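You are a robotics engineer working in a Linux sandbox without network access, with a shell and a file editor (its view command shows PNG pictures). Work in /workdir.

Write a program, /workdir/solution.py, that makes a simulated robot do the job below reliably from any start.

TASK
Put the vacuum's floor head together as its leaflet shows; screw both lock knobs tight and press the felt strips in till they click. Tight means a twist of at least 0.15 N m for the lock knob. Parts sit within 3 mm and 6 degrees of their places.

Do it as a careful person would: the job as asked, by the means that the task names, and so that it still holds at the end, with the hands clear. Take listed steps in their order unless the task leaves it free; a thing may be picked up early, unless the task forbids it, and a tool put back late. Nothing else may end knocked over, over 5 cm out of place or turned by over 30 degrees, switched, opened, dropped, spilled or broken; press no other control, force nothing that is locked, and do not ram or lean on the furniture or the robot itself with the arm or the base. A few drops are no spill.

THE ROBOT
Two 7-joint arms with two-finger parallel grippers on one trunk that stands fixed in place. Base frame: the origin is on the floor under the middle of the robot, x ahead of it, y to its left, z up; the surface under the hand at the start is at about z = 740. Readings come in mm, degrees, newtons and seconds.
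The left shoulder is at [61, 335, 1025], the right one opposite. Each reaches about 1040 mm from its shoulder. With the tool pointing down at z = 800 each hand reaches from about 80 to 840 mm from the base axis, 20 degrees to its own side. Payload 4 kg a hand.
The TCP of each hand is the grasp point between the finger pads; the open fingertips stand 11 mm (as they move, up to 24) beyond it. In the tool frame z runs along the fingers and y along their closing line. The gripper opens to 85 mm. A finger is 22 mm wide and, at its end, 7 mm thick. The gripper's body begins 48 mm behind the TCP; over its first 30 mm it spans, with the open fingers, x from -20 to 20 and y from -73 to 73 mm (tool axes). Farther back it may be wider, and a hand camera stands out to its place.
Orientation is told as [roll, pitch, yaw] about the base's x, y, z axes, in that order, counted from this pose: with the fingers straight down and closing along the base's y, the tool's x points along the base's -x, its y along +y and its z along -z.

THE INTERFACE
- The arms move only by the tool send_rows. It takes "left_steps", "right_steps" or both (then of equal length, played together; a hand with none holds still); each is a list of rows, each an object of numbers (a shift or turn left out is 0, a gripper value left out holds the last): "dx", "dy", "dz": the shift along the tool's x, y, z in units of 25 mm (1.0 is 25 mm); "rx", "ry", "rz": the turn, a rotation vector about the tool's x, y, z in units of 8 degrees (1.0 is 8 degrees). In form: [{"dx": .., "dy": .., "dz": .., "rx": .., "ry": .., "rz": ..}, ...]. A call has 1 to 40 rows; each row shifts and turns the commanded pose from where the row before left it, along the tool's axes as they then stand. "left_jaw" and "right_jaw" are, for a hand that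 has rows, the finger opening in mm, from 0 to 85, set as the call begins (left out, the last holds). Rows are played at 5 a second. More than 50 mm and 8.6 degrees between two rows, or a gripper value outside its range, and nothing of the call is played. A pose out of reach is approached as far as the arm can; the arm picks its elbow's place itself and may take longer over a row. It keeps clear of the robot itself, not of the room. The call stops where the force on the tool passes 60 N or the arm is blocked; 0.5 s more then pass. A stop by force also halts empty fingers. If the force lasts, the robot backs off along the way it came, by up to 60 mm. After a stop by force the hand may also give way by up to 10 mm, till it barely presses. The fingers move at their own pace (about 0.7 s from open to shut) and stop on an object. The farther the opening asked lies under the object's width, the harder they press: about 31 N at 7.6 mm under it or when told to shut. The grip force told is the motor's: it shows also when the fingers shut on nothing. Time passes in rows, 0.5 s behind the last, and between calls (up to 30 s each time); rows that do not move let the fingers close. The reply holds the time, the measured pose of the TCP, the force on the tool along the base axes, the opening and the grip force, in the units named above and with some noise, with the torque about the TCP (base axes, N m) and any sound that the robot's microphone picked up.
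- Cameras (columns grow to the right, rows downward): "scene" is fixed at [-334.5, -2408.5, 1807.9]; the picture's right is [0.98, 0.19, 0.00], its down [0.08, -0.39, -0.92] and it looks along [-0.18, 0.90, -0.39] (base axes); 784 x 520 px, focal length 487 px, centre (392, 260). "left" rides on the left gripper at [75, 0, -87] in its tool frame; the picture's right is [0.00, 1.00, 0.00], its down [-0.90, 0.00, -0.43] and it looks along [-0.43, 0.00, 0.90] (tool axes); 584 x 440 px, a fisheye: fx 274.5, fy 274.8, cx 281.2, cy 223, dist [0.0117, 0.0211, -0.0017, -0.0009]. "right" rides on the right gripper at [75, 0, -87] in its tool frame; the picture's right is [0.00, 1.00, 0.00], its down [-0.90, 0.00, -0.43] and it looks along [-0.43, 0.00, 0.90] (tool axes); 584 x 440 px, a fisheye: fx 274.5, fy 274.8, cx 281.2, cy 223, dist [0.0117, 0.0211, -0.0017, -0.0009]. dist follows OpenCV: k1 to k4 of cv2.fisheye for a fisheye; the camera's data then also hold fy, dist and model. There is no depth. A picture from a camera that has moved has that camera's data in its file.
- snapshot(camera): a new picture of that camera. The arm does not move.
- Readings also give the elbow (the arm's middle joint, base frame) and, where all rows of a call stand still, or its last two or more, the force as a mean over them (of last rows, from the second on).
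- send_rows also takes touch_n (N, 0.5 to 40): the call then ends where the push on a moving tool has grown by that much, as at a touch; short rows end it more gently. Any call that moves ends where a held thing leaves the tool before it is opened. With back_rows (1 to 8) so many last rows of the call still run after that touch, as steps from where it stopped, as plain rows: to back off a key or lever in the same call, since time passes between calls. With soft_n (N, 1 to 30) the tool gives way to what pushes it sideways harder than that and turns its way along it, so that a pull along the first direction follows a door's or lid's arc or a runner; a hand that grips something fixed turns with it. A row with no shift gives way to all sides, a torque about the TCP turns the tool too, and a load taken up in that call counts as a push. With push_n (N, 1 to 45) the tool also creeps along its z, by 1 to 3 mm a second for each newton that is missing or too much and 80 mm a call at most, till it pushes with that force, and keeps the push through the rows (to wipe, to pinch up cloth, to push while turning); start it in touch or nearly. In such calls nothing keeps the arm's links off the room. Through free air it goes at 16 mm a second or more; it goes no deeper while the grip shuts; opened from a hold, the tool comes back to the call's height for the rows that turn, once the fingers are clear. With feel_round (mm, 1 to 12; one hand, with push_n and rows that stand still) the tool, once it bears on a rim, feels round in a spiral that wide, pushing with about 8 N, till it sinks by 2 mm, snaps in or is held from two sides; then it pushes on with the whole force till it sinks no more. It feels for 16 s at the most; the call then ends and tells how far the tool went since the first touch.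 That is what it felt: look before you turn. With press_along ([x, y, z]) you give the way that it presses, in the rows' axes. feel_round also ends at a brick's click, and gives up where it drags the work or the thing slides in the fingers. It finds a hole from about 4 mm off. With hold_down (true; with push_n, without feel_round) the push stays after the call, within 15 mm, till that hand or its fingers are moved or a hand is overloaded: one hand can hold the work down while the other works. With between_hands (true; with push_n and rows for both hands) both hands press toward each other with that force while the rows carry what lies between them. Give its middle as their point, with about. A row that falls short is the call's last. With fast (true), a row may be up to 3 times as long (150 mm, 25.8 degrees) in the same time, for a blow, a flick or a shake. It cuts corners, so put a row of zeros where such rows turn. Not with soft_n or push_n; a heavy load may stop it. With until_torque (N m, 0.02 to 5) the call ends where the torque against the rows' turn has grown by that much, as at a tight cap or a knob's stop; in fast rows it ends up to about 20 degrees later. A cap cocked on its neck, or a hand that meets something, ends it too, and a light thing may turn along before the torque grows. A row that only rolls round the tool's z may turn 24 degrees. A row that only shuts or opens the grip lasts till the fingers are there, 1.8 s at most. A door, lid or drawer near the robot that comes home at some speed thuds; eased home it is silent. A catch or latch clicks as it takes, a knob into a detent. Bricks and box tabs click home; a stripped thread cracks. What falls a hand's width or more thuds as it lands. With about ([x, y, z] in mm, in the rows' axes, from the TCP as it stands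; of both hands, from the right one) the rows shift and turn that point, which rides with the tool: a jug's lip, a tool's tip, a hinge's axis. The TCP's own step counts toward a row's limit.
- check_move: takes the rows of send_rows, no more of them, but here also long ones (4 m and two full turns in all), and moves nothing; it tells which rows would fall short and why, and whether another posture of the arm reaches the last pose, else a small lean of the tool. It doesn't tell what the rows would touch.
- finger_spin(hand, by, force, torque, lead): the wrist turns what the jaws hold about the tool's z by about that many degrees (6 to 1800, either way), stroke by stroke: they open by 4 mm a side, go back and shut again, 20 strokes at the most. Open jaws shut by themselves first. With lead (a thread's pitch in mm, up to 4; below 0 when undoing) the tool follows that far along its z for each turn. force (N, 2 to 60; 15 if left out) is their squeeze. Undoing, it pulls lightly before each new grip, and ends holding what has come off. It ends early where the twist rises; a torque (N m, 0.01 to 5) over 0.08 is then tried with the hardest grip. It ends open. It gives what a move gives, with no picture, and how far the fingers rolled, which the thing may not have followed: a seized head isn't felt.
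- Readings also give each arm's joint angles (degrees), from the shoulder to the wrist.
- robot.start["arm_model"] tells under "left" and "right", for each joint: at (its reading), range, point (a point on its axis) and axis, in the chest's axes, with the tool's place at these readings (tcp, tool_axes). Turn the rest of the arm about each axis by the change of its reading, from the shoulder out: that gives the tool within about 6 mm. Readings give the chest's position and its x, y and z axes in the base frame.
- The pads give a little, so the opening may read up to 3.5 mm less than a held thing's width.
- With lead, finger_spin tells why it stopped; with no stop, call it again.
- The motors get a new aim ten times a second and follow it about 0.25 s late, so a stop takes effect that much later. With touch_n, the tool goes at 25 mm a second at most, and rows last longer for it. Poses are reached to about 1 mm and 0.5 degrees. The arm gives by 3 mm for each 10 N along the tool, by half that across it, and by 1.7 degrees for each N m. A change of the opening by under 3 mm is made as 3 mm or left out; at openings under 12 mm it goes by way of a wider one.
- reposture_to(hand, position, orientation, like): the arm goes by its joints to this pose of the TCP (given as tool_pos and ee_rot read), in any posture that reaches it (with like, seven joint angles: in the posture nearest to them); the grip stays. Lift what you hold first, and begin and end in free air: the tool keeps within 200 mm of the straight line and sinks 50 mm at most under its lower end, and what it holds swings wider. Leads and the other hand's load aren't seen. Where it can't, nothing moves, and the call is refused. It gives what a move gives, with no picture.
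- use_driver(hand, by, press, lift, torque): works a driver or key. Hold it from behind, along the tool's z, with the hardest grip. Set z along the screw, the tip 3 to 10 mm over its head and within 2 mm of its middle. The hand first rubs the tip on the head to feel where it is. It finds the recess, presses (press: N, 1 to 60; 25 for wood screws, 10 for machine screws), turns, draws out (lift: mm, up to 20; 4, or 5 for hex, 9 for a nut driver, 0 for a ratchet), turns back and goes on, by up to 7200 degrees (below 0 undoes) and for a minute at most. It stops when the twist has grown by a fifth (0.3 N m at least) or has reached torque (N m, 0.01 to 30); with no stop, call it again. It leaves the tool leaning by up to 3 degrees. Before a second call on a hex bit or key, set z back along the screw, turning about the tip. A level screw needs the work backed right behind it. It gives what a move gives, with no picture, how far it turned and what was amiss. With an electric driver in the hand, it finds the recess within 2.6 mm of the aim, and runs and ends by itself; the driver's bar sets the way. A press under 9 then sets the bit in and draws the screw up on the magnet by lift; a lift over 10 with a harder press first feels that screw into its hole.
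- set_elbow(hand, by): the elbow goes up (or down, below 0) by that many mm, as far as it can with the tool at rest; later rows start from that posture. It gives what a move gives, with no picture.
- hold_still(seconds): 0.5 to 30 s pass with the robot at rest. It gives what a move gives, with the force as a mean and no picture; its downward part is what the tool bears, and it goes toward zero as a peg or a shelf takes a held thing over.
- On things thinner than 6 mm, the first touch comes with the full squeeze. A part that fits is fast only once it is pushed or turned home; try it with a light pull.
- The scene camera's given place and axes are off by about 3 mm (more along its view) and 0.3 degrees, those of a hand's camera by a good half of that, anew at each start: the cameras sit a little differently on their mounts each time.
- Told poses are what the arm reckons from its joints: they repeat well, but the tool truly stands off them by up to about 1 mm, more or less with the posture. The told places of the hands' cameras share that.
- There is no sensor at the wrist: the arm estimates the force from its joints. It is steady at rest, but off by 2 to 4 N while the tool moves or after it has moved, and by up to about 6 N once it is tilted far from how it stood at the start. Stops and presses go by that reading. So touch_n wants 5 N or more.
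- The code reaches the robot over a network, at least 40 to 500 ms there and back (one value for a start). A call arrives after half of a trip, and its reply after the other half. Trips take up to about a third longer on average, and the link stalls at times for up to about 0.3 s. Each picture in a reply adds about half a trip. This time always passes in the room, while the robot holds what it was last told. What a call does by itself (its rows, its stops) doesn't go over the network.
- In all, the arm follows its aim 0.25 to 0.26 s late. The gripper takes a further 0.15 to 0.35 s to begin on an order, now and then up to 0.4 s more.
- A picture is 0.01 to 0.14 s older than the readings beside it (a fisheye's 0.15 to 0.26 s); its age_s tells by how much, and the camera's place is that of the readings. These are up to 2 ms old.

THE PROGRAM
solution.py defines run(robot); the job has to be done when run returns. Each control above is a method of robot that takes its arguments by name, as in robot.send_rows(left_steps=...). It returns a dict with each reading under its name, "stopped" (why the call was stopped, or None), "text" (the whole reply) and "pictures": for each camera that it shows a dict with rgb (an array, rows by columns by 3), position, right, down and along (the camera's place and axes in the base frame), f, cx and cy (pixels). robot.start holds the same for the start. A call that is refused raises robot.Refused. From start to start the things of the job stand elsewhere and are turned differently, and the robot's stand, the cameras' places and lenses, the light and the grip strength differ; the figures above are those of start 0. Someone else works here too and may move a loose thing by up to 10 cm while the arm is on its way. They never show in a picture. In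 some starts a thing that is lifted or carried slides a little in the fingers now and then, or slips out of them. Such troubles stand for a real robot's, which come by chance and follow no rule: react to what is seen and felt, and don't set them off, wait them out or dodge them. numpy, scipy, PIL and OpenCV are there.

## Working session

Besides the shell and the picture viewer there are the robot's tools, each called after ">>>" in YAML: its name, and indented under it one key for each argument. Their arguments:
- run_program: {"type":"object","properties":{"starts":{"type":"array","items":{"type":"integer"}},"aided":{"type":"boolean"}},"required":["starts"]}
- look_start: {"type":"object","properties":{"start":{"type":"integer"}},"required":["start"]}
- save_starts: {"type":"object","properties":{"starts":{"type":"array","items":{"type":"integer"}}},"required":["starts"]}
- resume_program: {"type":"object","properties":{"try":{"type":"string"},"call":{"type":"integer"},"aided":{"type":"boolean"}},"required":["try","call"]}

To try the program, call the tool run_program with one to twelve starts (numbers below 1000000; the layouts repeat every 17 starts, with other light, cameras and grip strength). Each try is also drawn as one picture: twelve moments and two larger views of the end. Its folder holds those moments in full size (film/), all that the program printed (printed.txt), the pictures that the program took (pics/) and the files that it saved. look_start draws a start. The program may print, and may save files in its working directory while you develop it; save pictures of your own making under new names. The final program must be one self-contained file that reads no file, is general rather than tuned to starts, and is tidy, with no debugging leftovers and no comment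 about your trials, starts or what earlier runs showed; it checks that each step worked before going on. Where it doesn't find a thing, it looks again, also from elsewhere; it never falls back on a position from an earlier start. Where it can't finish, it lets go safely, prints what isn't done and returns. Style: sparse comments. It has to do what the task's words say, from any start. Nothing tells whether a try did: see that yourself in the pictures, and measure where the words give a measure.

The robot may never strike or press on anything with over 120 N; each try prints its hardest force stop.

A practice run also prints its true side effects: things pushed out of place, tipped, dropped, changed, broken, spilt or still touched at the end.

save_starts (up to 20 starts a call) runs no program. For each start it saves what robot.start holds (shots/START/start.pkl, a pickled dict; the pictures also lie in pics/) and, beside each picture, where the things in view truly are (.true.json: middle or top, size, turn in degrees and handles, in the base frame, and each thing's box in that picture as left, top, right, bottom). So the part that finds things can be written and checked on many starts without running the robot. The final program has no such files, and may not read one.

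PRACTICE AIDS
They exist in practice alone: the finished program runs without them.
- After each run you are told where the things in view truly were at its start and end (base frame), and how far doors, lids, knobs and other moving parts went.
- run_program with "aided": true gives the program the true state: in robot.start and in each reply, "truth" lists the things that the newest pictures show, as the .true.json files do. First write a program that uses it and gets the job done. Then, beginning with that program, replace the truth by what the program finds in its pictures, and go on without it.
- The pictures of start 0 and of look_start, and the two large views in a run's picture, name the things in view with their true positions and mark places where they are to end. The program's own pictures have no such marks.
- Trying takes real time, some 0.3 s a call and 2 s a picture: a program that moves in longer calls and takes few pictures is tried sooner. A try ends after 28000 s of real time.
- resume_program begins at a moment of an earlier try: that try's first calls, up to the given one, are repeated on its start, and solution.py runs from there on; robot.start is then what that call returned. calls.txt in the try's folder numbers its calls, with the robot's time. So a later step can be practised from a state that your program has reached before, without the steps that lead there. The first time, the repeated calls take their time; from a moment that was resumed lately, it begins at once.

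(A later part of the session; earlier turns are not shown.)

>>> run_program:
  starts: [34,35,40,48]
  aided: true

```text
start 34: the program ran to its end; ended at 1641 s after 690 calls; force stops 0; side effects: none; picture: runs/013_start34/film.png
truly, at the start (base frame, mm): bearing block middle [322.0, 8.0, 766.0], turned -64.0 degrees; front roller middle [332.0, -85.0, 769.0], turned -90.0 degrees; rear wheel middle [412.0, -85.0, 776.0], turned -90.0 degrees; bearing block middle [319.0, -46.0, 766.0], turned 61.0 degrees; front roller middle [332.0, -150.0, 769.0], turned -90.0 degrees; rear wheel middle [412.0, -150.0, 776.0], turned -90.0 degrees; brush motor middle [464.0, -321.0, 754.0], turned -49.0 degrees; idler gear middle [332.0, -220.0, 769.0], turned -90.0 degrees; brush roll middle [567.0, -168.0, 773.0], turned -90.0 degrees; suction throat middle [349.0, -281.0, 766.0], turned 47.0 degrees; sole plate middle [501.0, 388.0, 769.0], turned -90.0 degrees; lock knob middle [476.0, -133.0, 755.0], turned 81.0 degrees; felt strip middle [283.0, 323.0, 752.0], turned -33.0 degrees; lock knob middle [280.0, -162.0, 748.0], turned 38.0 degrees; felt strip middle [362.0, 484.0, 754.0], turned -18.0 degrees; floor head shell middle [490.0, 110.0, 778.0], turned -90.0 degrees
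truly, at the end (base frame, mm): bearing block middle [431.0, 220.0, 772.0], turned -90.0 degrees; front roller middle [400.0, 180.0, 788.0], turned -90.0 degrees; rear wheel middle [540.0, 148.0, 786.0], turned -90.0 degrees; front roller middle [401.0, 39.0, 788.0], turned -90.0 degrees; rear wheel middle [540.0, 73.0, 786.0], turned -90.0 degrees; idler gear middle [457.0, 16.0, 778.0], turned -89.0 degrees; brush roll middle [432.0, 111.0, 778.0], turned -90.0 degrees; sole plate middle [477.0, 110.0, 797.0], turned -90.0 degrees; lock knob middle [497.0, 210.0, 801.0], turned 65.0 degrees; felt strip middle [468.0, 52.0, 800.0], turned -89.0 degrees; lock knob middle [499.0, 10.0, 801.0], turned 43.0 degrees; felt strip middle [467.0, 168.0, 800.0], turned -89.0 degrees; new impeller middle [539.0, -670.0, 752.0], turned -90.0 degrees; floor head shell middle [491.0, 110.0, 778.0], turned -90.0 degrees; floor head board middle [457.0, 110.0, 759.0], turned -90.0 degrees

start 35: the program ran to its end; ended at 588 s after 252 calls; force stops 0; side effects: none; picture: runs/013_start35/film.png
truly, at the start (base frame, mm): bearing block middle [401.0, 91.0, 746.0], turned -168.0 degrees; front roller middle [482.0, -135.0, 769.0], turned -90.0 degrees; rear wheel middle [562.0, -135.0, 776.0], turned -90.0 degrees; bearing block middle [457.0, -32.0, 766.0], turned 121.0 degrees; front roller middle [482.0, -200.0, 769.0], turned -90.0 degrees; rear wheel middle [562.0, -200.0, 776.0], turned -90.0 degrees; brush motor middle [458.0, -322.0, 759.0], turned 15.0 degrees; idler gear middle [482.0, -270.0, 769.0], turned -90.0 degrees; brush roll middle [717.0, -218.0, 773.0], turned -90.0 degrees; suction throat middle [795.0, -277.0, 762.0],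 turned 5.0 degrees; sole plate middle [651.0, 338.0, 769.0], turned -90.0 degrees; lock knob middle [449.0, 17.0, 755.0], turned -64.0 degrees; felt strip middle [429.0, 363.0, 751.0], turned -144.0 degrees; lock knob middle [630.0, -238.0, 755.0], turned -53.0 degrees; felt strip middle [464.0, 184.0, 754.0], turned -109.0 degrees; floor head shell middle [640.0, 60.0, 778.0], turned -90.0 degrees
truly, at the end (base frame, mm): bearing block middle [401.0, 91.0, 746.0], turned -168.0 degrees; front roller middle [482.0, -135.0, 769.0], turned -90.0 degrees; rear wheel middle [562.0, -135.0, 776.0], turned -90.0 degrees; bearing block middle [457.0, -32.0, 766.0], turned 121.0 degrees; front roller middle [482.0, -200.0, 769.0], turned -90.0 degrees; rear wheel middle [562.0, -200.0, 776.0], turned -90.0 degrees; brush motor middle [458.0, -322.0, 759.0], turned 15.0 degrees; idler gear middle [482.0, -270.0, 769.0], turned -90.0 degrees; brush roll middle [717.0, -218.0, 773.0], turned -90.0 degrees; suction throat middle [794.0, -277.0, 762.0], turned 4.0 degrees; sole plate middle [651.0, 338.0, 769.0], turned -90.0 degrees; lock knob middle [449.0, 17.0, 755.0], turned -64.0 degrees; felt strip middle [429.0, 363.0, 751.0], turned -144.0 degrees; lock knob middle [630.0, -238.0, 755.0], turned -53.0 degrees; felt strip middle [464.0, 184.0, 754.0], turned -109.0 degrees
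Trying again: the suction throat was not gripped well
Trying again: the suction throat was not gripped well
Trying again: the suction throat was not gripped well
Trying again: the suction throat was not gripped well
Trying again: the suction throat was not gripped well
Trying again: the suction throat was not gripped well
Trying again: the suction throat was not gripped well
Trying again: the suction throat was not gripped well
Stopped: the suction throat could not be put in. Not done: suction throat, brush motor, idler gear, bearing block, bearing block, brush roll, rear wheel, rear wheel, front roller, front roller, sole plate, lock knob, lock knob, felt strip, felt strip

start 40: the program ran to its end; ended at 1825 s after 671 calls; force stops 0; side effects: none; picture: runs/013_start40/film.png
truly, at the start (base frame, mm): bearing block middle [276.0, 231.0, 757.0], turned 73.0 degrees; front roller middle [332.0, -185.0, 769.0], turned -90.0 degrees; rear wheel middle [412.0, -185.0, 776.0], turned -90.0 degrees; bearing block middle [298.0, 192.0, 766.0], turned 65.0 degrees; front roller middle [332.0, -250.0, 769.0], turned -90.0 degrees; rear wheel middle [412.0, -250.0, 776.0], turned -90.0 degrees; brush motor middle [484.0, -276.0, 759.0], turned -18.0 degrees; idler gear middle [332.0, -320.0, 769.0], turned -90.0 degrees; brush roll middle [567.0, -268.0, 773.0], turned -90.0 degrees; suction throat middle [647.0, -332.0, 763.0], turned 22.0 degrees; sole plate middle [501.0, 288.0, 769.0], turned -90.0 degrees; lock knob middle [458.0, 238.0, 755.0], turned 164.0 degrees; felt strip middle [351.0, 233.0, 754.0], turned -109.0 degrees; lock knob middle [298.0, -80.0, 755.0], turned 111.0 degrees; felt strip middle [272.0, 391.0, 746.0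], turned -89.0 degrees; floor head shell middle [490.0, 10.0, 778.0], turned -90.0 degrees
truly, at the end (base frame, mm): bearing block middle [430.0, 122.0, 772.0], turned 90.0 degrees; front roller middle [398.0, 81.0, 788.0], turned -90.0 degrees; rear wheel middle [538.0, 50.0, 786.0], turned -90.0 degrees; front roller middle [399.0, -59.0, 788.0], turned -90.0 degrees; rear wheel middle [538.0, -26.0, 786.0], turned -89.0 degrees; brush roll middle [430.0, 11.0, 778.0], turned -89.0 degrees; sole plate middle [476.0, 11.0, 797.0], turned -90.0 degrees; lock knob middle [496.0, 112.0, 801.0], turned -100.0 degrees; felt strip middle [466.0, -47.0, 800.0], turned -90.0 degrees; lock knob middle [497.0, -88.0, 801.0], turned 73.0 degrees
Trying again: the suction throat was not gripped well
Trying again: the suction throat was not gripped well
Trying again: no grip reaches the felt strip
Trying again: no grip reaches the felt strip
Trying again: no grip reaches the felt strip
Trying again: no grip reaches the felt strip
Trying again: no grip reaches the felt strip
Trying again: no grip reaches the felt strip
Trying again: no grip reaches the felt strip
Trying again: no grip reaches the felt strip
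Stopped: the felt strip could not be put in. Not done: felt strip

start 48: the program ran to its end; ended at 1318 s after 639 calls; force stops 0; side effects: none; picture: runs/013_start48/film.png
truly, at the start (base frame, mm): bearing block middle [399.0, 111.0, 766.0], turned -63.0 degrees; front roller middle [382.0, -85.0, 769.0], turned -90.0 degrees; rear wheel middle [462.0, -85.0, 776.0], turned -90.0 degrees; bearing block middle [352.0, 349.0, 766.0], turned -13.0 degrees; front roller middle [382.0, -150.0, 769.0], turned -90.0 degrees; rear wheel middle [462.0, -150.0, 776.0], turned -90.0 degrees; brush motor middle [327.0, -303.0, 755.0], turned 137.0 degrees; idler gear middle [382.0, -220.0, 769.0], turned -90.0 degrees; brush roll middle [617.0, -168.0, 773.0], turned -90.0 degrees; suction throat middle [532.0, -243.0, 766.0], turned 145.0 degrees; sole plate middle [551.0, 388.0, 769.0], turned -90.0 degrees; lock knob middle [333.0, 270.0, 752.0], turned -121.0 degrees; felt strip middle [609.0, 311.0, 754.0], turned -125.0 degrees; lock knob middle [333.0, -218.0, 752.0], turned 23.0 degrees; felt strip middle [420.0, 486.0, 754.0], turned 68.0 degrees; floor head shell middle [540.0, 110.0, 778.0], turned -90.0 degrees
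truly, at the end (base frame, mm): bearing block middle [463.0, -12.0, 772.0], turned -81.0 degrees; front roller middle [382.0, -85.0, 769.0], turned -90.0 degrees; rear wheel middle [690.0, 152.0, 768.0], turned -87.0 degrees; bearing block middle [430.0, 205.0, 772.0], turned -81.0 degrees; front roller middle [382.0, -150.0, 769.0], turned -90.0 degrees; rear wheel middle [558.0, 74.0, 786.0], turned -82.0 degrees; brush motor middle [500.0, 34.0, 778.0], turned -81.0 degrees; idler gear middle [485.0, 7.0, 778.0], turned -81.0 degrees; brush roll middle [447.0, 97.0, 778.0], turned -81.0 degrees; suction throat middle [497.0, 104.0, 772.0], turned -81.0 degrees; sole plate middle [551.0, 388.0, 769.0], turned -90.0 degrees; felt strip middle [609.0, 311.0, 754.0], turned -125.0 degrees; lock knob middle [333.0, -218.0, 751.0], turned 21.0 degrees; new impeller middle [589.0, -670.0, 752.0], turned -90.0 degrees; floor head shell middle [504.0, 105.0, 778.0], turned -81.0 degrees; floor head board middle [507.0, 110.0, 759.0], turned -90.0 degrees
Trying again: the rear wheel does not go into its seat
Trying again: the rear wheel does not sit in its place
Trying again: the rear wheel is no longer where it was
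Stopped: the rear wheel was not found. Not done: rear wheel, front roller, front roller, sole plate, lock knob, lock knob, felt strip, felt strip
```

```bash
cd /workdir/runs; ls; grep -c . 013_start*/log.txt; grep -n "floor touch\|calibrated\|END" 013_start*/log.txt | cut -c1-260
```

```text
002_start0
003_start0
004_start0
005_start7
006_start7
007_start1
008_start1
009_start19
009_start20
009_start23
009_start25
009_start27
009_start30
009_start31
009_start33
010_start7
011_start7
012_start7
013_start34
013_start35
013_start40
013_start48
013_start34/log.txt:281
013_start35/log.txt:86
013_start40/log.txt:269
013_start48/log.txt:216
013_start34/log.txt:1:#20 t43 calibrated left [ 0.51  0.07 -2.01  0.06 -0.17 -0.04] [0. 0. 0.] 0.77 @[449.  109.2 751.4] y0.1 err[ 0.04 -0.73  0.39] dyaw 0.1 tilt 0/0 true[490, 110, 778]
013_start34/log.txt:2:#22 t62 floor touch -1.19 [-0.4  0.7  0.9] 754.20
013_start34/log.txt:3:#59 t127 calibrated right [-1.42  0.06  0.88 -0.08 -0.14 -0.01] [-0.28 -1.32  0.09] 0.63 @[449.  109.2 751.4] y0.1 err[ 0.04 -0.73  0.39] dyaw 0.1 tilt 0/0 true[490, 110, 778]
013_start34/log.txt:4:#61 t142 floor touch -1.00 [-0.1 -0.6  0. ] 754.30
013_start34/log.txt:281:#690 t1641 END real 2039
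013_start35/log.txt:1:#19 t38 calibrated left [ 0.27  0.96 -1.4   0.06 -0.17 -0.1 ] [0. 0. 0.] 0.70 @[599.   59.8 751. ] y-0.2 err[ 0.03 -0.37 -0.05] dyaw -0.2 tilt 0/0 true[640, 60, 778]
013_start35/log.txt:2:#21 t54 floor touch -0.75 [-0.8 -0.3  2.9] 754.20
013_start35/log.txt:3:#58 t123 calibrated right [-0.73  0.49 -1.64 -0.03 -0.11 -0.06] [ 0.56  1.5  -1.45] 0.77 @[599.   59.8 751. ] y-0.2 err[ 0.03 -0.37 -0.05] dyaw -0.2 tilt 0/0 true[640, 60, 778]
013_start35/log.txt:4:#60 t139 floor touch -2.20 [-0.8  0.2  1. ] 754.20
013_start35/log.txt:86:#252 t588 END real 574
013_start40/log.txt:1:#19 t40 calibrated left [-0.85 -0.27 -1.85  0.15 -0.05 -0.09] [0. 0. 0.] 0.84 @[448.6  11.6 751.2] y-0.1 err[-0.41  1.49  0.19] dyaw -0.1 tilt 0/0 true[490, 10, 778]
013_start40/log.txt:2:#21 t56 floor touch -0.99 [-2.9  2.7  2.5] 754.20
013_start40/log.txt:3:#58 t127 calibrated right [ 0.64 -0.15 -2.27  0.01 -0.03 -0.04] [0.28 1.6  0.78] 0.78 @[448.6  11.6 751.2] y-0.1 err[-0.41  1.49  0.19] dyaw -0.1 tilt 0/0 true[490, 10, 778]
013_start40/log.txt:4:#60 t143 floor touch -0.80 [-1.5  0.1 -0.2] 753.60
013_start40/log.txt:269:#671 t1825 END real 2033
013_start48/log.txt:1:#19 t37 calibrated left [ 0.64  1.   -0.11 -0.08  0.04  0.06] [0. 0. 0.] 0.83 @[499.4 110.2 751.7] y0.2 err[0.42 0.29 0.75] dyaw 0.2 tilt 0/0 true[540, 110, 778]
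013_start48/log.txt:2:#21 t53 floor touch -1.45 [ 2.  -0.3 -0.3] 754.30
013_start48/log.txt:3:#58 t121 calibrated right [ 0.56 -0.95  1.23 -0.05 -0.05 -0.05] [-0.18  0.07  0.8 ] 0.78 @[499.4 110.2 751.7] y0.2 err[0.42 0.29 0.75] dyaw 0.2 tilt 0/0 true[540, 110, 778]
013_start48/log.txt:4:#60 t137 floor touch -0.95 [-0.5  1.4  1.8] 754.00
013_start48/log.txt:216:#639 t1318 END real 1388
```

```bash
cd /workdir/runs; grep -v candidate 013_start34/log.txt | cut -c1-230 | head -130
```

```text
#20 t43 calibrated left [ 0.51  0.07 -2.01  0.06 -0.17 -0.04] [0. 0. 0.] 0.77 @[449.  109.2 751.4] y0.1 err[ 0.04 -0.73  0.39] dyaw 0.1 tilt 0/0 true[490, 110, 778]
#22 t62 floor touch -1.19 [-0.4  0.7  0.9] 754.20
#59 t127 calibrated right [-1.42  0.06  0.88 -0.08 -0.14 -0.01] [-0.28 -1.32  0.09] 0.63 @[449.  109.2 751.4] y0.1 err[ 0.04 -0.73  0.39] dyaw 0.1 tilt 0/0 true[490, 110, 778]
#61 t142 floor touch -1.00 [-0.1 -0.6  0. ] 754.30
#79 t172 ==== GO suction throat real 300
#86 t220 refined suction throat @[ 348.9 -281.6  749. ] y136.8 err[-0.04 -0.63  0.37] dyaw -0.2 tilt 0/0 true[349, -281, 766] (0.93 0.77 17325.86)
#86 t220 plan suction throat True left 37.80 61.80 0.10 0.00 [10.    0.   40.12  0.   -0.    0.  ] [482.04 109.25 755.39]
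#89 t224 before grip suction throat @[ 348.8 -281.6  749. ] y136.8 err[-0.19 -0.6   0.43] dyaw -0.2 tilt 0/0 true[349, -281, 766] 0.98 0.82 [0.16 0.16]
#95 t232 at grip [-0.2   0.07  0.   -0.23 -0.14  0.17] None
#96 t234 gripped 38.10 38.20 [-0.4  1.   1. ] [-0.49  0.21  0.2  -0.23 -0.14  0.17]
#100 t243 in hand suction throat @[482.1 110.  795.8] y-0.4 err[ 0.15 -1.09  0.17] dyaw -0.4 tilt 0/0 true[482, 111, 813] [-0.68 -0.17 -0.24 -0.32  0.2   0.23] 0.81
#100 t243 shell [-0.06 -0.23  0.15  0.02  0.02  0.06] 0.85 @[449.  109.  751.5] y0.2 err[-0.02 -0.93  0.52] dyaw 0.2 tilt 0/0 true[490, 110, 778]
#103 t246 at entry [ 0.27 -0.1  -0.34 -0.08 -0.16 -0.09] None
#104 t250 down (0 0) -0.34 [-1.6  1.2  1. ] [ 0.67 -0.1  -0.34  0.02 -0.06 -0.09] stopped in row 13 (left hand): the force on the tool changed
#109 t256 shell [ 0.08  0.07  0.23  0.03  0.01 -0.02] 0.81 @[449.1 109.  751.8] y0.1 err[ 0.07 -0.89  0.75] dyaw 0.1 tilt 0/0 true[490, 110, 778]
#109 t256 seated suction throat @[482.6 108.7 755.9] y0.2 err[ 0.28 -1.27  1.27] dyaw 0.2 tilt 1/0 true[482, 110, 772] [ 0.51 -0.38  0.12 -0.1  -1.01  0.1 ] 0.80
#109 t256 ==== GO brush motor real 367
#116 t272 refined brush motor @[ 459.1 -314.1  745.2] y39.1 err[ 0.27 -1.14 -0.48] dyaw -1.9 tilt 13/15 true[464, -321, 754] (0.64 0.57 6929.71)
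#119 t283 searched brush motor @[ 459.5 -313.9  744.9] y38.7 err[ 0.35 -1.17 -0.77] dyaw -2.3 tilt 14/15 true[464, -321, 754] (0.58 0.54 9803.74)
#119 t283 plan brush motor False right 25.40 49.40 14.10 0.00 [ 0.    0.   32.28  0.   -0.   90.  ] [ 464.71 -260.78  749.39]
#122 t298 before grip brush motor @[ 459.4 -313.9  745.2] y38.1 err[ 0.2  -1.24 -0.59] dyaw -2.9 tilt 14/15 true[464, -321, 754] 0.68 0.52 [0.24 0.65]
#128 t306 at grip [ 0.54  0.18 -0.49 -0.25 -0.02 -0.  ] None
#129 t309 gripped 25.80 38.20 [2.1 0.7 0. ] [ 0.67  0.28 -0.63 -0.25 -0.02 -0.  ]
#134 t320 set down -0.24 stopped in row 13 (right hand): the force on the tool change
#136 t325 ==== GO brush motor real 419
#142 t334 refined brush motor @[ 465.6 -261.6  749.4] y159.7 err[ 0.26 -1.3   0.37] dyaw -0.3 tilt 0/0 true[468, -253, 759] (0.74 0.68 7994.96)
#142 t334 plan brush motor True right 25.40 49.40 0.04 0.00 [  0.     0.    32.28  -0.    -0.   -90.  ] [474.22  47.07 768.25]
#145 t340 before grip brush motor @[ 465.3 -261.2  749.1] y160.2 err[-0.02 -0.81  0.04] dyaw 0.2 tilt 0/0 true[468, -253, 759] 0.71 0.72 [0.65 0.45]
#151 t348 at grip [-0.75  0.02 -0.55 -0.02 -0.09  0.44] None
#152 t350 gripped 25.80 38.20 [ 1.3 -2.2  1.6] [-0.03 -0.66 -0.15 -0.02 -0.09  0.44]
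#156 t361 in hand brush motor @[473.4  45.4 794.8] y0.2 err[ 0.47 -1.29 -0.13] dyaw 0.2 tilt 0/0 true[473, 39, 805] [-1.45  0.1   0.16  0.02  0.04  0.23] 0.49
#156 t361 shell [ 0.14  0.24 -0.1   0.01 -0.   -0.03] 0.60 @[449.2 109.2 751.7] y0.1 err[ 0.21 -0.68  0.66] dyaw 0.1 tilt 0/0 true[490, 110, 778]
#159 t364 at entry [ 0.7   0.36 -0.24 -0.22 -0.24  0.06] None
#160 t367 down (0 0) 2.05 [ 0.  -2.4 -1.6] [ 0.59 -0.05  2.06  0.28 -0.24  0.06] stopped in row 12 (right hand): the force on the tool change
#163 t370 in hand brush motor @[474.3  47.2 780.9] y0.5 err[-0.63 -1.65 -0.07] dyaw 0.5 tilt 0/0 true[475, 41, 791] [-0.07 -0.15  0.07  0.06 -0.18 -0.35] 0.51
#163 t370 shell [-0.23 -0.06 -0.11  0.02  0.02 -0.01] 0.61 @[449.  109.2 751.5] y0.1 err[-0.01 -0.75  0.52] dyaw 0.1 tilt 0/0 true[490, 110, 778]
#166 t373 at entry [ 0.23 -0.28 -0.01 -0.38 -0.07 -0.08] None
#167 t376 down (0 0) 2.59 [-0.2 -0.8  2.2] [ 0.52 -0.29  2.59  0.22 -0.17  0.02] stopped in row 12 (right hand): the force on the tool change
#170 t379 in hand brush motor @[474.6  47.7 780.2] y0.4 err[-0.35 -2.08 -0.8 ] dyaw 0.4 tilt 0/0 true[475, 42, 791] [-0.1   0.17  0.09 -0.04 -0.1  -0.32] 0.54
#170 t379 shell [ 0.13  0.07 -0.09  0.02  0.    0.03] 0.61 @[449.1 109.3 751.4] y0.1 err[ 0.12 -0.67  0.43] dyaw 0.1 tilt 0/0 true[490, 110, 778]
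#173 t382 at entry [-0.14  0.38  0.39  0.25  0.03  0.32] None
#174 t385 down (1.30 0) -0.21 [ 1.8 -4.3  3.1] [ 0.37  0.68 -0.2   0.15  0.13  0.32] stopped in row 13 (right hand): the force on the tool change
#179 t392 shell [ 0.    0.06  0.14 -0.01 -0.   -0.1 ] 0.62 @[449.1 109.3 751.5] y0.0 err[ 0.12 -0.67  0.55] dyaw 0.0 tilt 0/0 true[490, 110, 778]
#179 t392 seated brush motor @[474.1  48.2 768.2] y-0.0 err[ 0.07 -0.65  0.1 ] dyaw -0.0 tilt 1/0 true[474, 41, 778] [-0.09  0.93  0.12  0.54  0.06 -0.04] 0.64
#179 t392 ==== GO idler gear real 486
#186 t411 refined idler gear @[ 331.5 -220.9  769. ] y0.8 err[-0.45 -0.88  0.03] dyaw 0.8 tilt 0/15 true[332, -220, 769] (0.78 0.78 1141.83)
#186 t411 plan idler gear True left 5.80 11.80 0.02 0.00 [  -6.    0.   31.   -0.   -0. -180.] [455.67  15.31 778.05]
#189 t415 before grip idler gear @[ 331.9 -220.8  769. ] y0.2 err[-0.09 -0.83  0.05] dyaw 0.2 tilt 0/15 true[332, -220, 769] 0.87 0.81 [0.37 0.69]
#196 t424 at grip [ 0.12 -0.73 -1.65  0.24 -0.1  -0.05] None
#197 t426 gripped 6.10 37.70 [-1.2  2.9  1.3] [ 0.02 -0.33 -1.45  0.14 -0.2  -0.05]
#201 t433 in hand idler gear @[455.4  16.4 805. ] y0.2 err[ 0.43 -0.64  0.04] dyaw 0.2 tilt 0/15 true[455, 17, 805] [-1.09 -0.48 -0.05  0.04 -0.   -0.06] 0.73
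#201 t433 shell [-0.21  0.11 -0.14 -0.02 -0.02  0.1 ] 0.73 @[448.9 109.4 751.4] y0.1 err[-0.1  -0.49  0.43] dyaw 0.1 tilt 0/0 true[490, 110, 778]
#204 t436 at entry [ 0.18  0.13 -0.06  0.16  0.1   0.03] None
#205 t440 down (0 0) -0.16 [-1.5  0.1  1.1] [ 0.58  0.43 -0.16  0.16  0.1   0.03] stopped in row 14 (left hand): the force on the tool changed
#210 t447 shell [-0.18  0.47 -0.13 -0.03 -0.   -0.02] 0.76 @[448.7 109.9 751.3] y0.1 err[-0.29 -1.01  0.33] dyaw 0.1 tilt 0/0 true[490, 111, 778]
#210 t447 seated idler gear @[455.2  15.1 778. ] y0.8 err[-0.8  -0.87 -0.03] dyaw 0.8 tilt 0/15 true[456, 16, 778] [-0.19 -0.79  0.08 -0.41 -0.    0.7 ] 0.69
#210 t447 ==== GO bearing block real 536
#216 t461 refined bearing block @[318.9 -46.7 749.5] y-28.7 err[-0.09 -0.7   0.98] dyaw 0.3 tilt 0/0 true[319, -46, 766] (0.81 0.79 3850.70)
#216 t461 plan bearing block True left 22 46 0.07 0.00 [  0.    -0.5   51.97  -0.    -0.   -90.  ] [430.92  -0.12 755.38]
#219 t468 before grip bearing block @[319.2 -47.  749.5] y-28.9 err[ 0.11 -1.    0.96] dyaw 0.1 tilt 0/0 true[319, -46, 766] 0.87 0.78 [0.36 0.24]
#225 t475 at grip [-0.05 -0.14  0.02  0.1   0.22  0.28] None
#226 t477 gripped 22.10 37.90 [-2.4  0.8  2.3] [-0.45 -0.26  1.02 -0.1  -0.08  0.28]
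#230 t483 in hand bearing block @[430.6   0.1 795.3] y179.5 err[-0.33 -0.83 -0.24] dyaw 0.5 tilt 0/0 true[431, 1, 813] [-0.67 -0.11 -0.05 -0.09  0.22  0.13] 0.77
#230 t483 shell [ 0.05 -0.26  0.09 -0.01  0.02  0.02] 0.78 @[448.8 109.6 751.5] y0.1 err[-0.23 -1.25  0.46] dyaw 0.1 tilt 0/0 true[490, 111, 778]
#233 t486 at entry [ 0.24  0.04 -0.74 -0.31  0.26  0.34] None
#234 t491 down (0 0) 0.06 [-1.   0.5  1.4] [ 0.65 -0.15  0.06  0.09 -0.34  0.24] stopped in row 20 (left hand): the force on the tool changed
#239 t498 shell [ 0.01 -0.47 -0.05 -0.02  0.04  0.14] 0.79 @[448.8 109.2 751.4] y0.3 err[-0.2  -0.62  0.42] dyaw 0.3 tilt 0/0 true[490, 110, 778]
#239 t498 seated bearing block @[431.1  -0.9 755.6] y0.3 err[ 0.07 -1.2   1.06] dyaw 0.3 tilt 1/0 true[431, 0, 772] [-0.21 -0.05  0.1   0.85 -0.13  0.07] 0.75
#239 t498 ==== GO bearing block real 587
#245 t509 refined bearing block @[322.    7.1 749.7] y26.0 err[-0.05 -0.88  1.18] dyaw 0.0 tilt 0/0 true[322, 8, 766] (0.81 0.75 3752.29)
#245 t509 plan bearing block True left 22 46 0.02 0.00 [ 0.   -2.5  51.97  0.   -0.   90.  ] [430.29 219.11 755.51]
#248 t515 before grip bearing block @[321.8   7.2 749.7] y25.9 err[-0.18 -0.86  1.11] dyaw -0.1 tilt 0/0 true[322, 8, 766] 0.79 0.77 [0.15 0.36]
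#254 t522 at grip [ 0.65 -0.27  0.58 -0.06 -0.12 -0.03] None
#255 t524 gripped 22.10 38.20 [-1.5  0.   0.9] [ 0.65 -0.5  -0.32 -0.06 -0.02 -0.03]
#259 t531 in hand bearing block @[430.7 219.8 795.6] y-0.2 err[ 0.77 -1.26  0.1 ] dyaw -0.2 tilt 0/0 true[430, 221, 813] [-0.76 -0.19 -0.04  0.01  0.32  0.05] 0.71
#259 t531 shell [ 0.63 -0.21 -0.11  0.01  0.02 -0.04] 0.75 @[449.4 109.  751.4] y0.2 err[ 0.44 -0.85  0.39] dyaw 0.2 tilt 0/0 true[490, 110, 778]
#262 t535 at entry [ 0.09  0.26  0.38  0.09 -0.1   0.12] None
#263 t539 down (0 0) 0.38 [-1.7  0.6  1.1] [0.69 0.07 0.38 0.09 0.   0.12] stopped in row 20 (left hand): the force on the tool changed
#268 t547 shell [-0.08  0.27  0.1  -0.02  0.02 -0.01] 0.76 @[449.4 109.3 751.5] y0.2 err[ 0.36 -0.59  0.51] dyaw 0.2 tilt 0/0 true[490, 110, 778]
#268 t547 seated bearing block @[431.2 219.1 755.6] y-0.4 err[ 0.35 -1.01  1.1 ] dyaw -0.4 tilt 1/0 true[431, 220, 772] [ 0.28 -0.08  0.15  0.4   0.38 -0.62] 0.71
#268 t547 ==== GO brush roll real 632
#275 t562 refined brush roll @[ 566.8 -169.   773.2] y0.2 err[-0.24 -1.01  0.16] dyaw 0.2 tilt 0/15 true[567, -168, 773] (0.86 0.53 21409.43)
#278 t569 searched brush roll @[ 566.7 -168.9  772.9] y0.2 err[-0.28 -0.93 -0.12] dyaw 0.2 tilt 0/15 true[567, -168, 773] (0.86 0.57 32344.28)
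#278 t569 plan brush roll True right 34 50 0.11 0.00 [  0.     0.    16.55  -0.    -0.   -90.  ] [431.37 109.19 778.  ]
#281 t586 before grip brush roll @[ 566.6 -169.2  772.9] y0.1 err[-0.39 -1.25 -0.13] dyaw 0.1 tilt 0/15 true[567, -168, 773] 0.85 0.56 [0.34 0.15]
#287 t593 at grip [-0.22  0.39  0.07  0.2   0.17  0.18] None
#288 t595 gripped 34.00 38.50 [-0.2 -1.4 -1. ] [ 0.18  0.19  0.57  0.3  -0.13  0.18]
#294 t605 in hand brush roll @[432.  107.6 809.1] y-0.1 err[ 0.01 -1.37  0.1 ] dyaw -0.1 tilt 0/15 true[432, 109, 809] [-1.25 -0.28  0.03 -0.    0.07  0.35] 0.52
#294 t605 shell [-0.07 -0.08  0.31  0.02  0.01 -0.06] 0.63 @[449.3 109.2 751.8] y0.2 err[ 0.3  -0.71  0.81] dyaw 0.2 tilt 0/0 true[490, 110, 778]
#297 t608 at entry [ 0.24  0.05  0.32 -0.   -0.04  0.29] None
#298 t614 down (0 0) -0.68 [-0.3 -1.6  0.8] [-0.36  0.24 -0.68 -0.   -0.14 -0.01] stopped in row 25 (right hand): the force on the tool change
#303 t620 shell [-0.06  0.08 -0.34  0.04  0.01  0.03] 0.63 @[449.2 109.3 751.5] y0.2 err[ 0.24 -0.63  0.47] dyaw 0.2 tilt 0/0 true[490, 110, 778]
#303 t620 seated brush roll @[431.4 110.  778. ] y0.2 err[ 0.37 -0.98  0.04] dyaw 0.2 tilt 0/15 true[431, 111, 778] [ 0.13  0.84  0.06 -0.05 -0.    0.  ] 0.48
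#303 t620 ==== GO rear wheel real 710
#309 t632 refined rear wheel @[ 411.7 -151.   775.9] y-0.1 err[-0.29 -0.99 -0.11] dyaw -0.1 tilt 0/15 true[412, -150, 776] (0.62 0.65 6523.87)
#309 t632 plan rear wheel True right 13.80 37.80 0.15 0.00 [   0.      0.     32.73   -0.     -0.   -180.  ] [539.36  71.53 786.28]
#312 t636 before grip rear wheel @[ 411.6 -151.1  776. ] y0.5 err[-0.44 -1.06 -0.02] dyaw 0.5 tilt 0/15 true[412, -150, 776] 0.81 0.88 [0.19 0.65]
#318 t644 at grip [-0.26 -0.23  0.38 -0.   -0.    0.39] None
#319 t646 gripped 13.90 26.10 [ 2.1 -0.3  0.7] [-0.36 -0.23  0.38 -0.   -0.    0.39]
#323 t653 in hand rear wheel @[539.7  71.1 819. ] y0.4 err[-0.31 -0.88  0.96] dyaw -0.6 tilt 0/15 true[540, 72, 818] [-0.98 -0.01 -0.02  0.04 -0.   -0.04] 0.50
#323 t653 shell [-0.29  0.34  0.01 -0.01 -0.02  0.02] 0.58 @[449.  109.6 751.5] y0.2 err[-0.05 -0.28  0.5 ] dyaw 0.2 tilt 0/0 true[490, 110, 778]
#326 t656 at entry [ 0.1  -0.04 -0.22  0.06  0.3  -0.17] None
#327 t659 down (0 0) 4.58 [-0.6  0.1 -1.1] [ 0.88  0.23  4.59  0.36 -0.3  -0.07] stopped in row 10 (right hand): the force on the tool change
#330 t662 in hand rear wheel @[539.6  71.9 799.9] y0.1 err[-0.37 -1.07  0.93] dyaw 0.1 tilt 0/15 true[540, 73, 799] [-0.1  -0.05 -0.05  0.03 -0.   -0.02] 0.37
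#330 t662 shell [ 0.03 -0.33 -0.04 -0.03  0.01  0.1 ] 0.58 @[449.  109.2 751.5] y0.3 err[-0.02 -0.52  0.46] dyaw 0.3 tilt 0/0 true[490, 110, 778]
#333 t664 at entry [ 0.6   0.15  0.38 -0.16 -0.3  -0.15] None
#334 t667 down (0 0) 5.18 [-0.2 -0.9 -0.4] [ 0.99  0.16  5.18 -0.16 -0.2  -0.25] stopped in row 9 (right hand): the force on the tool changed
#337 t670 in hand rear wheel @[539.6  71.8 800. ] y0.1 err[-0.39 -1.24  1.05] dyaw 0.1 tilt 0/15 true[540, 73, 799] [-0.23 -0.01 -0.07  0.    0.   -0.03] 0.38
#337 t670 shell [-0.27 -0.15  0.15 -0.03  0.01  0.01] 0.60 @[448.7 109.1 751.6] y0.3 err[-0.28 -0.65  0.61] dyaw 0.3 tilt 0/0 true[490, 110, 778]
#340 t673 at entry [-0.21 -0.14 -0.21  0.33  0.1   0.27] None
#341 t675 down (1.30 0) 7.19 [ 0.3 -0.9  0.2] [-1.39 -0.11  7.19  0.43  0.2   0.27] stopped in row 8 (right hand): the force on the tool changed
#344 t678 in hand rear wheel @[541.3  71.8 799.7] y0.2 err[-0.74 -1.15  0.69] dyaw 0.2 tilt 0/15 true[542, 73, 799] [ 0.19 -0.08 -0.06 -0.05  0.    0.01] 0.41
#344 t678 shell [-0.    0.25 -0.19 -0.03  0.01  0.  ] 0.59 @[448.7 109.4 751.4] y0.3 err[-0.28 -0.38  0.43] dyaw 0.3 tilt 0/0 true[490, 110, 778]
#347 t680 at entry [-0.4  -0.09 -1.06 -0.32  0.   -0.14] None
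#348 t684 down (-1.30 0) 0.04 [1.5 0.2 1.5] [ 1.2   0.41  0.04  0.18 -0.1  -0.04] stopped in row 14 (right hand): the force on the tool change
#353 t692 shell [ 0.08  0.14  0.26  0.   -0.01 -0.03] 0.58 @[448.8 109.5 751.7] y0.3 err[-0.2  -0.27  0.7 ] dyaw 0.3 tilt 0/0 true[490, 110, 778]
#353 t692 seated rear wheel @[538.7  72.2 786.6] y0.2 err[-0.29 -0.79  0.63] dyaw 0.2 tilt 0/15 true[539, 73, 786] [-0.28  0.22  0.12  0.06 -0.   -0.08] 0.52
#353 t692 ==== GO rear wheel real 794
#360 t710 refined rear wheel @[411.4 -85.8 775.9] y-0.1 err[-0.6  -0.78 -0.07] dyaw -0.1 tilt 0/15 true[412, -85, 776] (0.64 0.76 6306.54)
#360 t710 plan rear wheel True left 13.80 37.80 0.02 0.00 [   0.      0.     32.73   -0.     -0.   -180.  ] [538.6  147.98 786.5 ]
#363 t714 before grip rear wheel @[411.5 -86.  776.1] y0.0 err[-0.46 -0.97  0.12] dyaw 0.0 tilt 0/15 true[412, -85, 776] 0.78 0.88 [0.3  0.18]
#369 t721 at grip [ 0.24 -0.1  -0.05  0.05 -0.   -0.14] None
#370 t723 gripped 13.90 26.70 [-1.9  1.2  1.7] [ 0.24 -0.1   0.05 -0.05 -0.   -0.14]
#374 t730 in hand rear wheel @[537.3 147.3 819.2] y-0.1 err[-0.73 -1.7   0.21] dyaw -0.1 tilt 0/15 true[538, 149, 819] [-1.53 -0.04 -0.14  0.04 -0.   -0.03] 0.51
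#374 t730 shell [ 0.32 -0.59  0.11  0.   -0.01 -0.08] 0.66 @[449.1 108.9 751.8] y0.2 err[ 0.12 -0.91  0.82] dyaw 0.2 tilt 0/0 true[490, 110, 778]
#377 t733 at entry [ 0.06  0.24 -0.17 -0.04  0.    0.21] None
#378 t736 down (0 0) 4.83 [-2.1 -0.2 -0.8] [ 0.26  0.15  4.83 -0.14  0.    0.21] stopped in row 10 (left hand): the force on the tool changed
#381 t739 in hand rear wheel @[540.3 146.8 799.7] y0.4 err[ 0.3  -1.21  0.69] dyaw 0.4 tilt 0/15 true[540, 148, 799] [ 0.83  0.05 -0.07 -0.    0.   -0.  ] 0.56
#381 t739 shell [ 0.14  0.02  0.22 -0.04  0.01 -0.02] 0.64 @[449.3 109.  752.1] y0.2 err[ 0.26 -0.89  1.05] dyaw 0.2 tilt 0/0 true[490, 110, 778]
#384 t742 at entry [-0.51 -0.01  0.41 -0.24  0.   -0.26] None
```

```bash
cd /workdir/runs; grep -v candidate 013_start34/log.txt | sed -n '131,$p' | grep -v " shell \|at entry\|before grip\|at grip" | cut -c1-200 | sed 's/stopped in row.*//'
```

```text
#385 t744 down (0 0) 4.01 [-0.8  1.4  0.9] [-0.11  0.08  4.01  0.06  0.    0.14] 
#388 t747 in hand rear wheel @[539.7 146.2 799.7] y0.4 err[ 0.74 -0.8   0.73] dyaw 0.4 tilt 0/15 true[539, 147, 799] [ 0.02  0.08 -0.06  0.02 -0.   -0.04] 0.57
#392 t752 down (1.30 0) 5.03 [-1.2  0.7  0.3] [-0.23 -0.17  5.03  0.14  0.   -0.18] 
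#395 t755 in hand rear wheel @[541.3 146.  799.5] y-0.0 err[ 0.27 -1.03  0.52] dyaw -0.0 tilt 0/15 true[541, 147, 799] [-0.23  0.06  0.03  0.04 -0.   -0.05] 0.60
#399 t762 down (-1.30 0) -0.45 [-1.9  0.7  1.2] [ 0.68 -0.22 -0.45 -0.    0.   -0.04] 
#404 t770 seated rear wheel @[538.8 146.5 786.9] y-0.7 err[-0.2  -0.49  0.93] dyaw -0.7 tilt 0/15 true[539, 147, 786] [-0.57 -0.36  0.19  0.07 -0.   -0.73] 0.57
#404 t770 ==== GO front roller real 882
#410 t782 refined front roller @[ 331.4 -150.9  768.1] y0.7 err[-0.59 -0.92 -0.87] dyaw 0.7 tilt 0/15 true[332, -150, 769] (0.89 0.82 2292.95)
#410 t782 plan front roller True left 19.80 25.80 0.00 0.00 [ 0.    0.   30.57  0.   -0.    0.  ] [399.46  38.74 788.54]
#421 t798 gripped 20.10 38.80 [-1.9  1.   2.9] [-0.02 -0.53 -0.85 -0.16 -0.1   0.38]
#425 t805 in hand front roller @[398.8  39.4 805.5] y-0.3 err[-0.18 -0.56 -0.53] dyaw 0.7 tilt 0/15 true[399, 40, 806] [-0.56  0.02 -0.08 -0.01 -0.    0.04] 0.93
#429 t812 down (0 0) -0.81 [-1.1  0.2  0.1] [ 0.16 -0.19 -0.81 -0.09 -0.1   0.02] 
#434 t819 seated front roller @[400.2  38.6 788.3] y-0.4 err[ 1.21 -0.38  0.29] dyaw -0.4 tilt 0/15 true[399, 39, 788] [ 0.93 -0.04  0.05 -0.08  0.   -0.53] 0.91
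#434 t819 ==== GO front roller real 925
#440 t831 refined front roller @[331.4 -85.8 768.2] y1.4 err[-0.56 -0.76 -0.81] dyaw 1.4 tilt 0/15 true[332, -85, 769] (0.88 0.77 2370.43)
#440 t831 plan front roller True left 19.80 25.80 0.04 0.00 [   0.      0.     30.57   -0.     -0.   -180.  ] [398.97 178.65 788.24]
#451 t846 gripped 20.10 38.90 [-1.8  0.3  1.4] [ 0.24  0.22 -1.69  0.17  0.3  -0.18]
#455 t853 in hand front roller @[398.  179.3 805.4] y-0.1 err[-0.97 -0.7  -1.65] dyaw -0.1 tilt 0/15 true[399, 180, 807] [-1.58  0.03 -0.12  0.    0.    0.  ] 0.69
#459 t860 down (0 0) -1.48 [-0.7  0.6  0.6] [ 1.03  0.39 -1.49 -0.1  -0.1  -0.12] 
#464 t867 seated front roller @[400.5 178.8 788.3] y-0.2 err[ 1.51 -1.18  0.28] dyaw -0.2 tilt 0/15 true[399, 180, 788] [ 0.97  0.03  0.07 -0.05  0.   -0.25] 0.75
#464 t867 ==== GO sole plate real 965
#470 t879 refined sole plate @[474.5 387.2 764.3] y0.1 err[ 0.53 -0.72  1.27] dyaw 0.1 tilt 0/0 true[501, 388, 769] (0.91 0.86 129705.76)
#470 t879 plan sole plate True left 7.60 31.60 0.21 0.00 [17.    0.   29.73  0.   -0.   90.  ] [449.65 108.87 791.61]
#483 t900 gripped 8.20 38.70 [-1.9  0.8  0.4] [ 0.51 -0.2   0.29 -0.09  0.43  0.08]
#487 t907 in hand sole plate @[448.8 109.7 811.2] y-0.2 err[-0.25 -1.36  1.23] dyaw -0.2 tilt 1/0 true[476, 111, 816] [-0.74 -0.08 -0.14  0.1   0.35 -0.03] 0.83
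#491 t914 down (0 0) 0.95 [-1.5 -0.6  1.5] [ 0.56  0.36  0.94 -0.19 -0.09  0.13] 
#496 t922 seated sole plate @[449.4 108.4 792.1] y0.3 err[ 0.43 -1.44  1.14] dyaw 0.3 tilt 0/0 true[476, 110, 797] [-0.02 -0.07  0.05  0.06 -0.06 -0.01] 0.78
#496 t922 ==== GO lock knob real 1018
#502 t935 refined lock knob @[ 280.9 -163.   743.5] y23.3 err[-0.11 -1.    1.08] dyaw 75.3 tilt 20/21 true[279, -162, 748] (0.70 0.77 3385.55)
#505 t944 searched lock knob @[ 280.8 -163.1  743.4] y115.0 err[-0.2  -1.05  0.99] dyaw -13.0 tilt 19/21 true[279, -162, 748] (0.74 0.76 5243.53)
#505 t944 plan lock knob False left 25.40 49.40 9.49 0.00 [ 0.    0.   28.28  0.   -0.   90.  ] [ 404.64 -220.89  749.39]
#515 t965 gripped 26.50 31.40 [-1.2  0.4  0.4] [-0.48  0.39  0.35  0.26 -0.04  0.03]
#520 t974 set down 1.49 
#522 t978 ==== GO lock knob real 1075
#528 t989 refined lock knob @[ 405.9 -219.7  749.8] y20.1 err[-0.14 -0.67  0.67] dyaw 48.1 tilt 0/0 true[406, -219, 755] (0.71 0.71 4046.13)
#528 t989 plan lock knob True left 25.40 49.40 0.03 0.00 [ 0.    0.   26.78  0.   -0.   90.  ] [497.93   8.74 795.06]
#538 t1006 gripped 25.20 38.70 [-1.4  0.3  1.1] [ 0.25  0.68 -0.14 -0.3  -0.04 -0.2 ]
#542 t1012 in hand lock knob @[496.8  10.6 812.1] y15.0 err[-0.19 -1.44  0.04] dyaw 47.0 tilt 0/1 true[497, 12, 818] [-1.26 -0.29  0.04 -0.01  0.04 -0.  ] 0.59
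#546 t1018 down (0 0) 5.97 [-1.2  1.1  0.8] [ 1.09  0.28  5.97 -0.19  0.11 -0.08] 
#547 t1082    reply finger_spin ['fingers rolled: 880.0', 'strokes: 6']
#547 t1082 spin 880.00  [497.8   8.9 827.7]
#548 t1154    reply finger_spin ['fingers rolled: 900.0', 'strokes: 6']
#548 t1154 spin 900.00  [498.5   9.  827. ]
#549 t1204    reply finger_spin ['fingers rolled: 373.0', 'strokes: 5', 'stopped: the twist at the wrist rose to the torque asked for']
#549 t1204    stop  the twist at the wrist rose to the torque asked for
#549 t1204 spin 373.00 the twist at the wrist rose to the torque asked for [498.9   8.9 826.7]
#554 t1211 seated lock knob @[498.7   8.8 795.2] y0.4 err[-0.26 -1.22  0.09] dyaw 47.4 tilt 1/0 true[499, 10, 801] [-0.11  0.4  -0.16  0.54  0.03 -0.  ] 0.77
#554 t1211 ==== GO lock knob real 1483
#560 t1221 refined lock knob @[ 476.  -133.9  749.5] y-30.0 err[-0.03 -0.89  0.36] dyaw -21.0 tilt 0/0 true[476, -133, 755] (0.73 0.78 4065.24)
#560 t1221 plan lock knob True left 25.40 49.40 0.03 0.00 [  0.     0.    26.78  -0.    -0.   -90.  ] [497.36 208.43 795.35]
#570 t1237 gripped 25.50 38.40 [-0.7 -0.1  0.3] [ 0.05 -0.16 -0.17  0.01 -0.33 -0.2 ]
#574 t1245 in hand lock knob @[497.4 208.8 813.4] y-149.7 err[ 0.46 -0.21  0.32] dyaw 39.3 tilt 0/0 true[497, 209, 819] [-1.   -0.36  0.04  0.02 -0.22  0.  ] 0.65
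#578 t1251 down (0 0) 5.86 [-1.5  2.5  2. ] [ 0.72  0.21  5.86 -0.03  0.35  0.26] 
#579 t1314    reply finger_spin ['fingers rolled: 890.0', 'strokes: 6']
#579 t1314 spin 890.00  [498.  209.1 826.6]
#580 t1387    reply finger_spin ['fingers rolled: 900.0', 'strokes: 6']
#580 t1387 spin 900.00  [497.7 209.7 825.3]
#581 t1437    reply finger_spin ['fingers rolled: 372.0', 'strokes: 5', 'stopped: the twist at the wrist rose to the torque asked for']
#581 t1437    stop  the twist at the wrist rose to the torque asked for
#581 t1437 spin 372.00 the twist at the wrist rose to the torque asked for [498.  208.7 824.9]
#586 t1444 seated lock knob @[497.6 208.9 795.1] y0.4 err[ 0.61 -1.16  0.04] dyaw 25.4 tilt 1/0 true[497, 210, 801] [-0.19  0.49 -0.16  0.47  0.35  0.  ] 0.78
#586 t1444 ==== GO felt strip real 1843
#593 t1462 refined felt strip @[283.  321.7 747. ] y58.8 err[-0.37 -1.55 -0.56] dyaw 2.8 tilt 17/16 true[282, 323, 752] (0.76 0.77 5756.92)
#596 t1468 searched felt strip @[283.2 321.9 747.5] y59.4 err[-0.25 -1.41 -0.09] dyaw 3.4 tilt 18/16 true[282, 323, 752] (0.80 0.78 8564.48)
#596 t1468 plan felt strip False right 11.70 35.70 12.89 10.00 [ 0.    4.04 28.89 -7.85  7.85 89.75] [323.66 318.97 749.39]
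#606 t1492 gripped 11.90 31.20 [ 2.5 -1.2  2.3] [-0.04 -0.26  0.07 -0.12 -0.22  0.13]
#611 t1503 set down -0.37 
#613 t1507 ==== GO felt strip real 1904
#619 t1518 refined felt strip @[324.  319.5 748.6] y-20.2 err[-0.03 -1.47 -0.79] dyaw -0.2 tilt 0/0 true[324, 321, 754] (0.74 0.79 6287.46)
#619 t1518 plan felt strip True right 11.70 35.70 0.02 0.00 [  0.     0.    29.25  -0.    -0.   -90.  ] [467.9   50.19 795.3 ]
#629 t1538 gripped 11.90 30.40 [ 0.1 -1.5 -1.1] [-0.31  0.49  0.48 -0.28  0.31 -0.14]
#633 t1545 in hand felt strip @[468.   48.5 807.6] y-0.3 err[-0.03 -1.5  -0.78] dyaw -0.3 tilt 1/1 true[468, 50, 813] [-1.17  0.23 -0.1   0.03 -0.36  0.42] 0.62
#637 t1551 down (0 0) 0.07 [ 1.5 -2.3  1.8] [ 0.48 -0.42  0.07 -0.13  0.05  0.15] 
#646 t1565    reply send_rows ['heard: snap']
#646 t1565 pressed 0.49 -1.21 [-4.2 -4.7 20. ] True
#650 t1571 seated felt strip @[468.2  52.  795.5] y1.4 err[0.18 0.12 0.19] dyaw 0.4 tilt 1/0 true[468, 52, 800] [ 0.19  0.82  0.24 -1.07 -0.02  0.81] 0.68
#650 t1571 ==== GO felt strip real 1969
#657 t1587 refined felt strip @[362.6 483.2 748.9] y71.5 err[ 0.59 -0.84 -0.44] dyaw -0.5 tilt 0/0 true[362, 484, 754] (0.81 0.71 5181.01)
#657 t1587 plan felt strip True left 11.70 35.70 0.05 0.00 [  0.     0.    29.25  -0.    -0.   -90.  ] [466.87 167.21 795.3 ]
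#667 t1604 gripped 11.90 27.90 [-0.8  0.6  0.3] [ 0.68 -0.21 -0.11  0.04 -0.01 -0.22]
#671 t1611 in hand felt strip @[467.2 168.6 806.3] y-179.3 err[ 0.24 -0.38 -0.01] dyaw -0.3 tilt 0/0 true[467, 169, 811] [-1.08 -0.22 -0.02  0.   -0.13 -0.05] 0.79
#675 t1617 down (0 0) 1.14 [-2.1  1.9  2.4] [ 0.69  0.09  1.14 -0.    0.14  0.19] 
#684 t1631    reply send_rows ['heard: snap']
#684 t1631 pressed 0.56 -1.14 [-5.5  2.5 20. ] True
#688 t1636 seated felt strip @[467.2 166.7 795.4] y0.9 err[ 0.17 -1.34  0.01] dyaw -0.1 tilt 0/0 true[467, 168, 800] [ 0.18 -0.1   0.1   0.31  0.08  0.39] 0.86
#690 t1641 END real 2039
```

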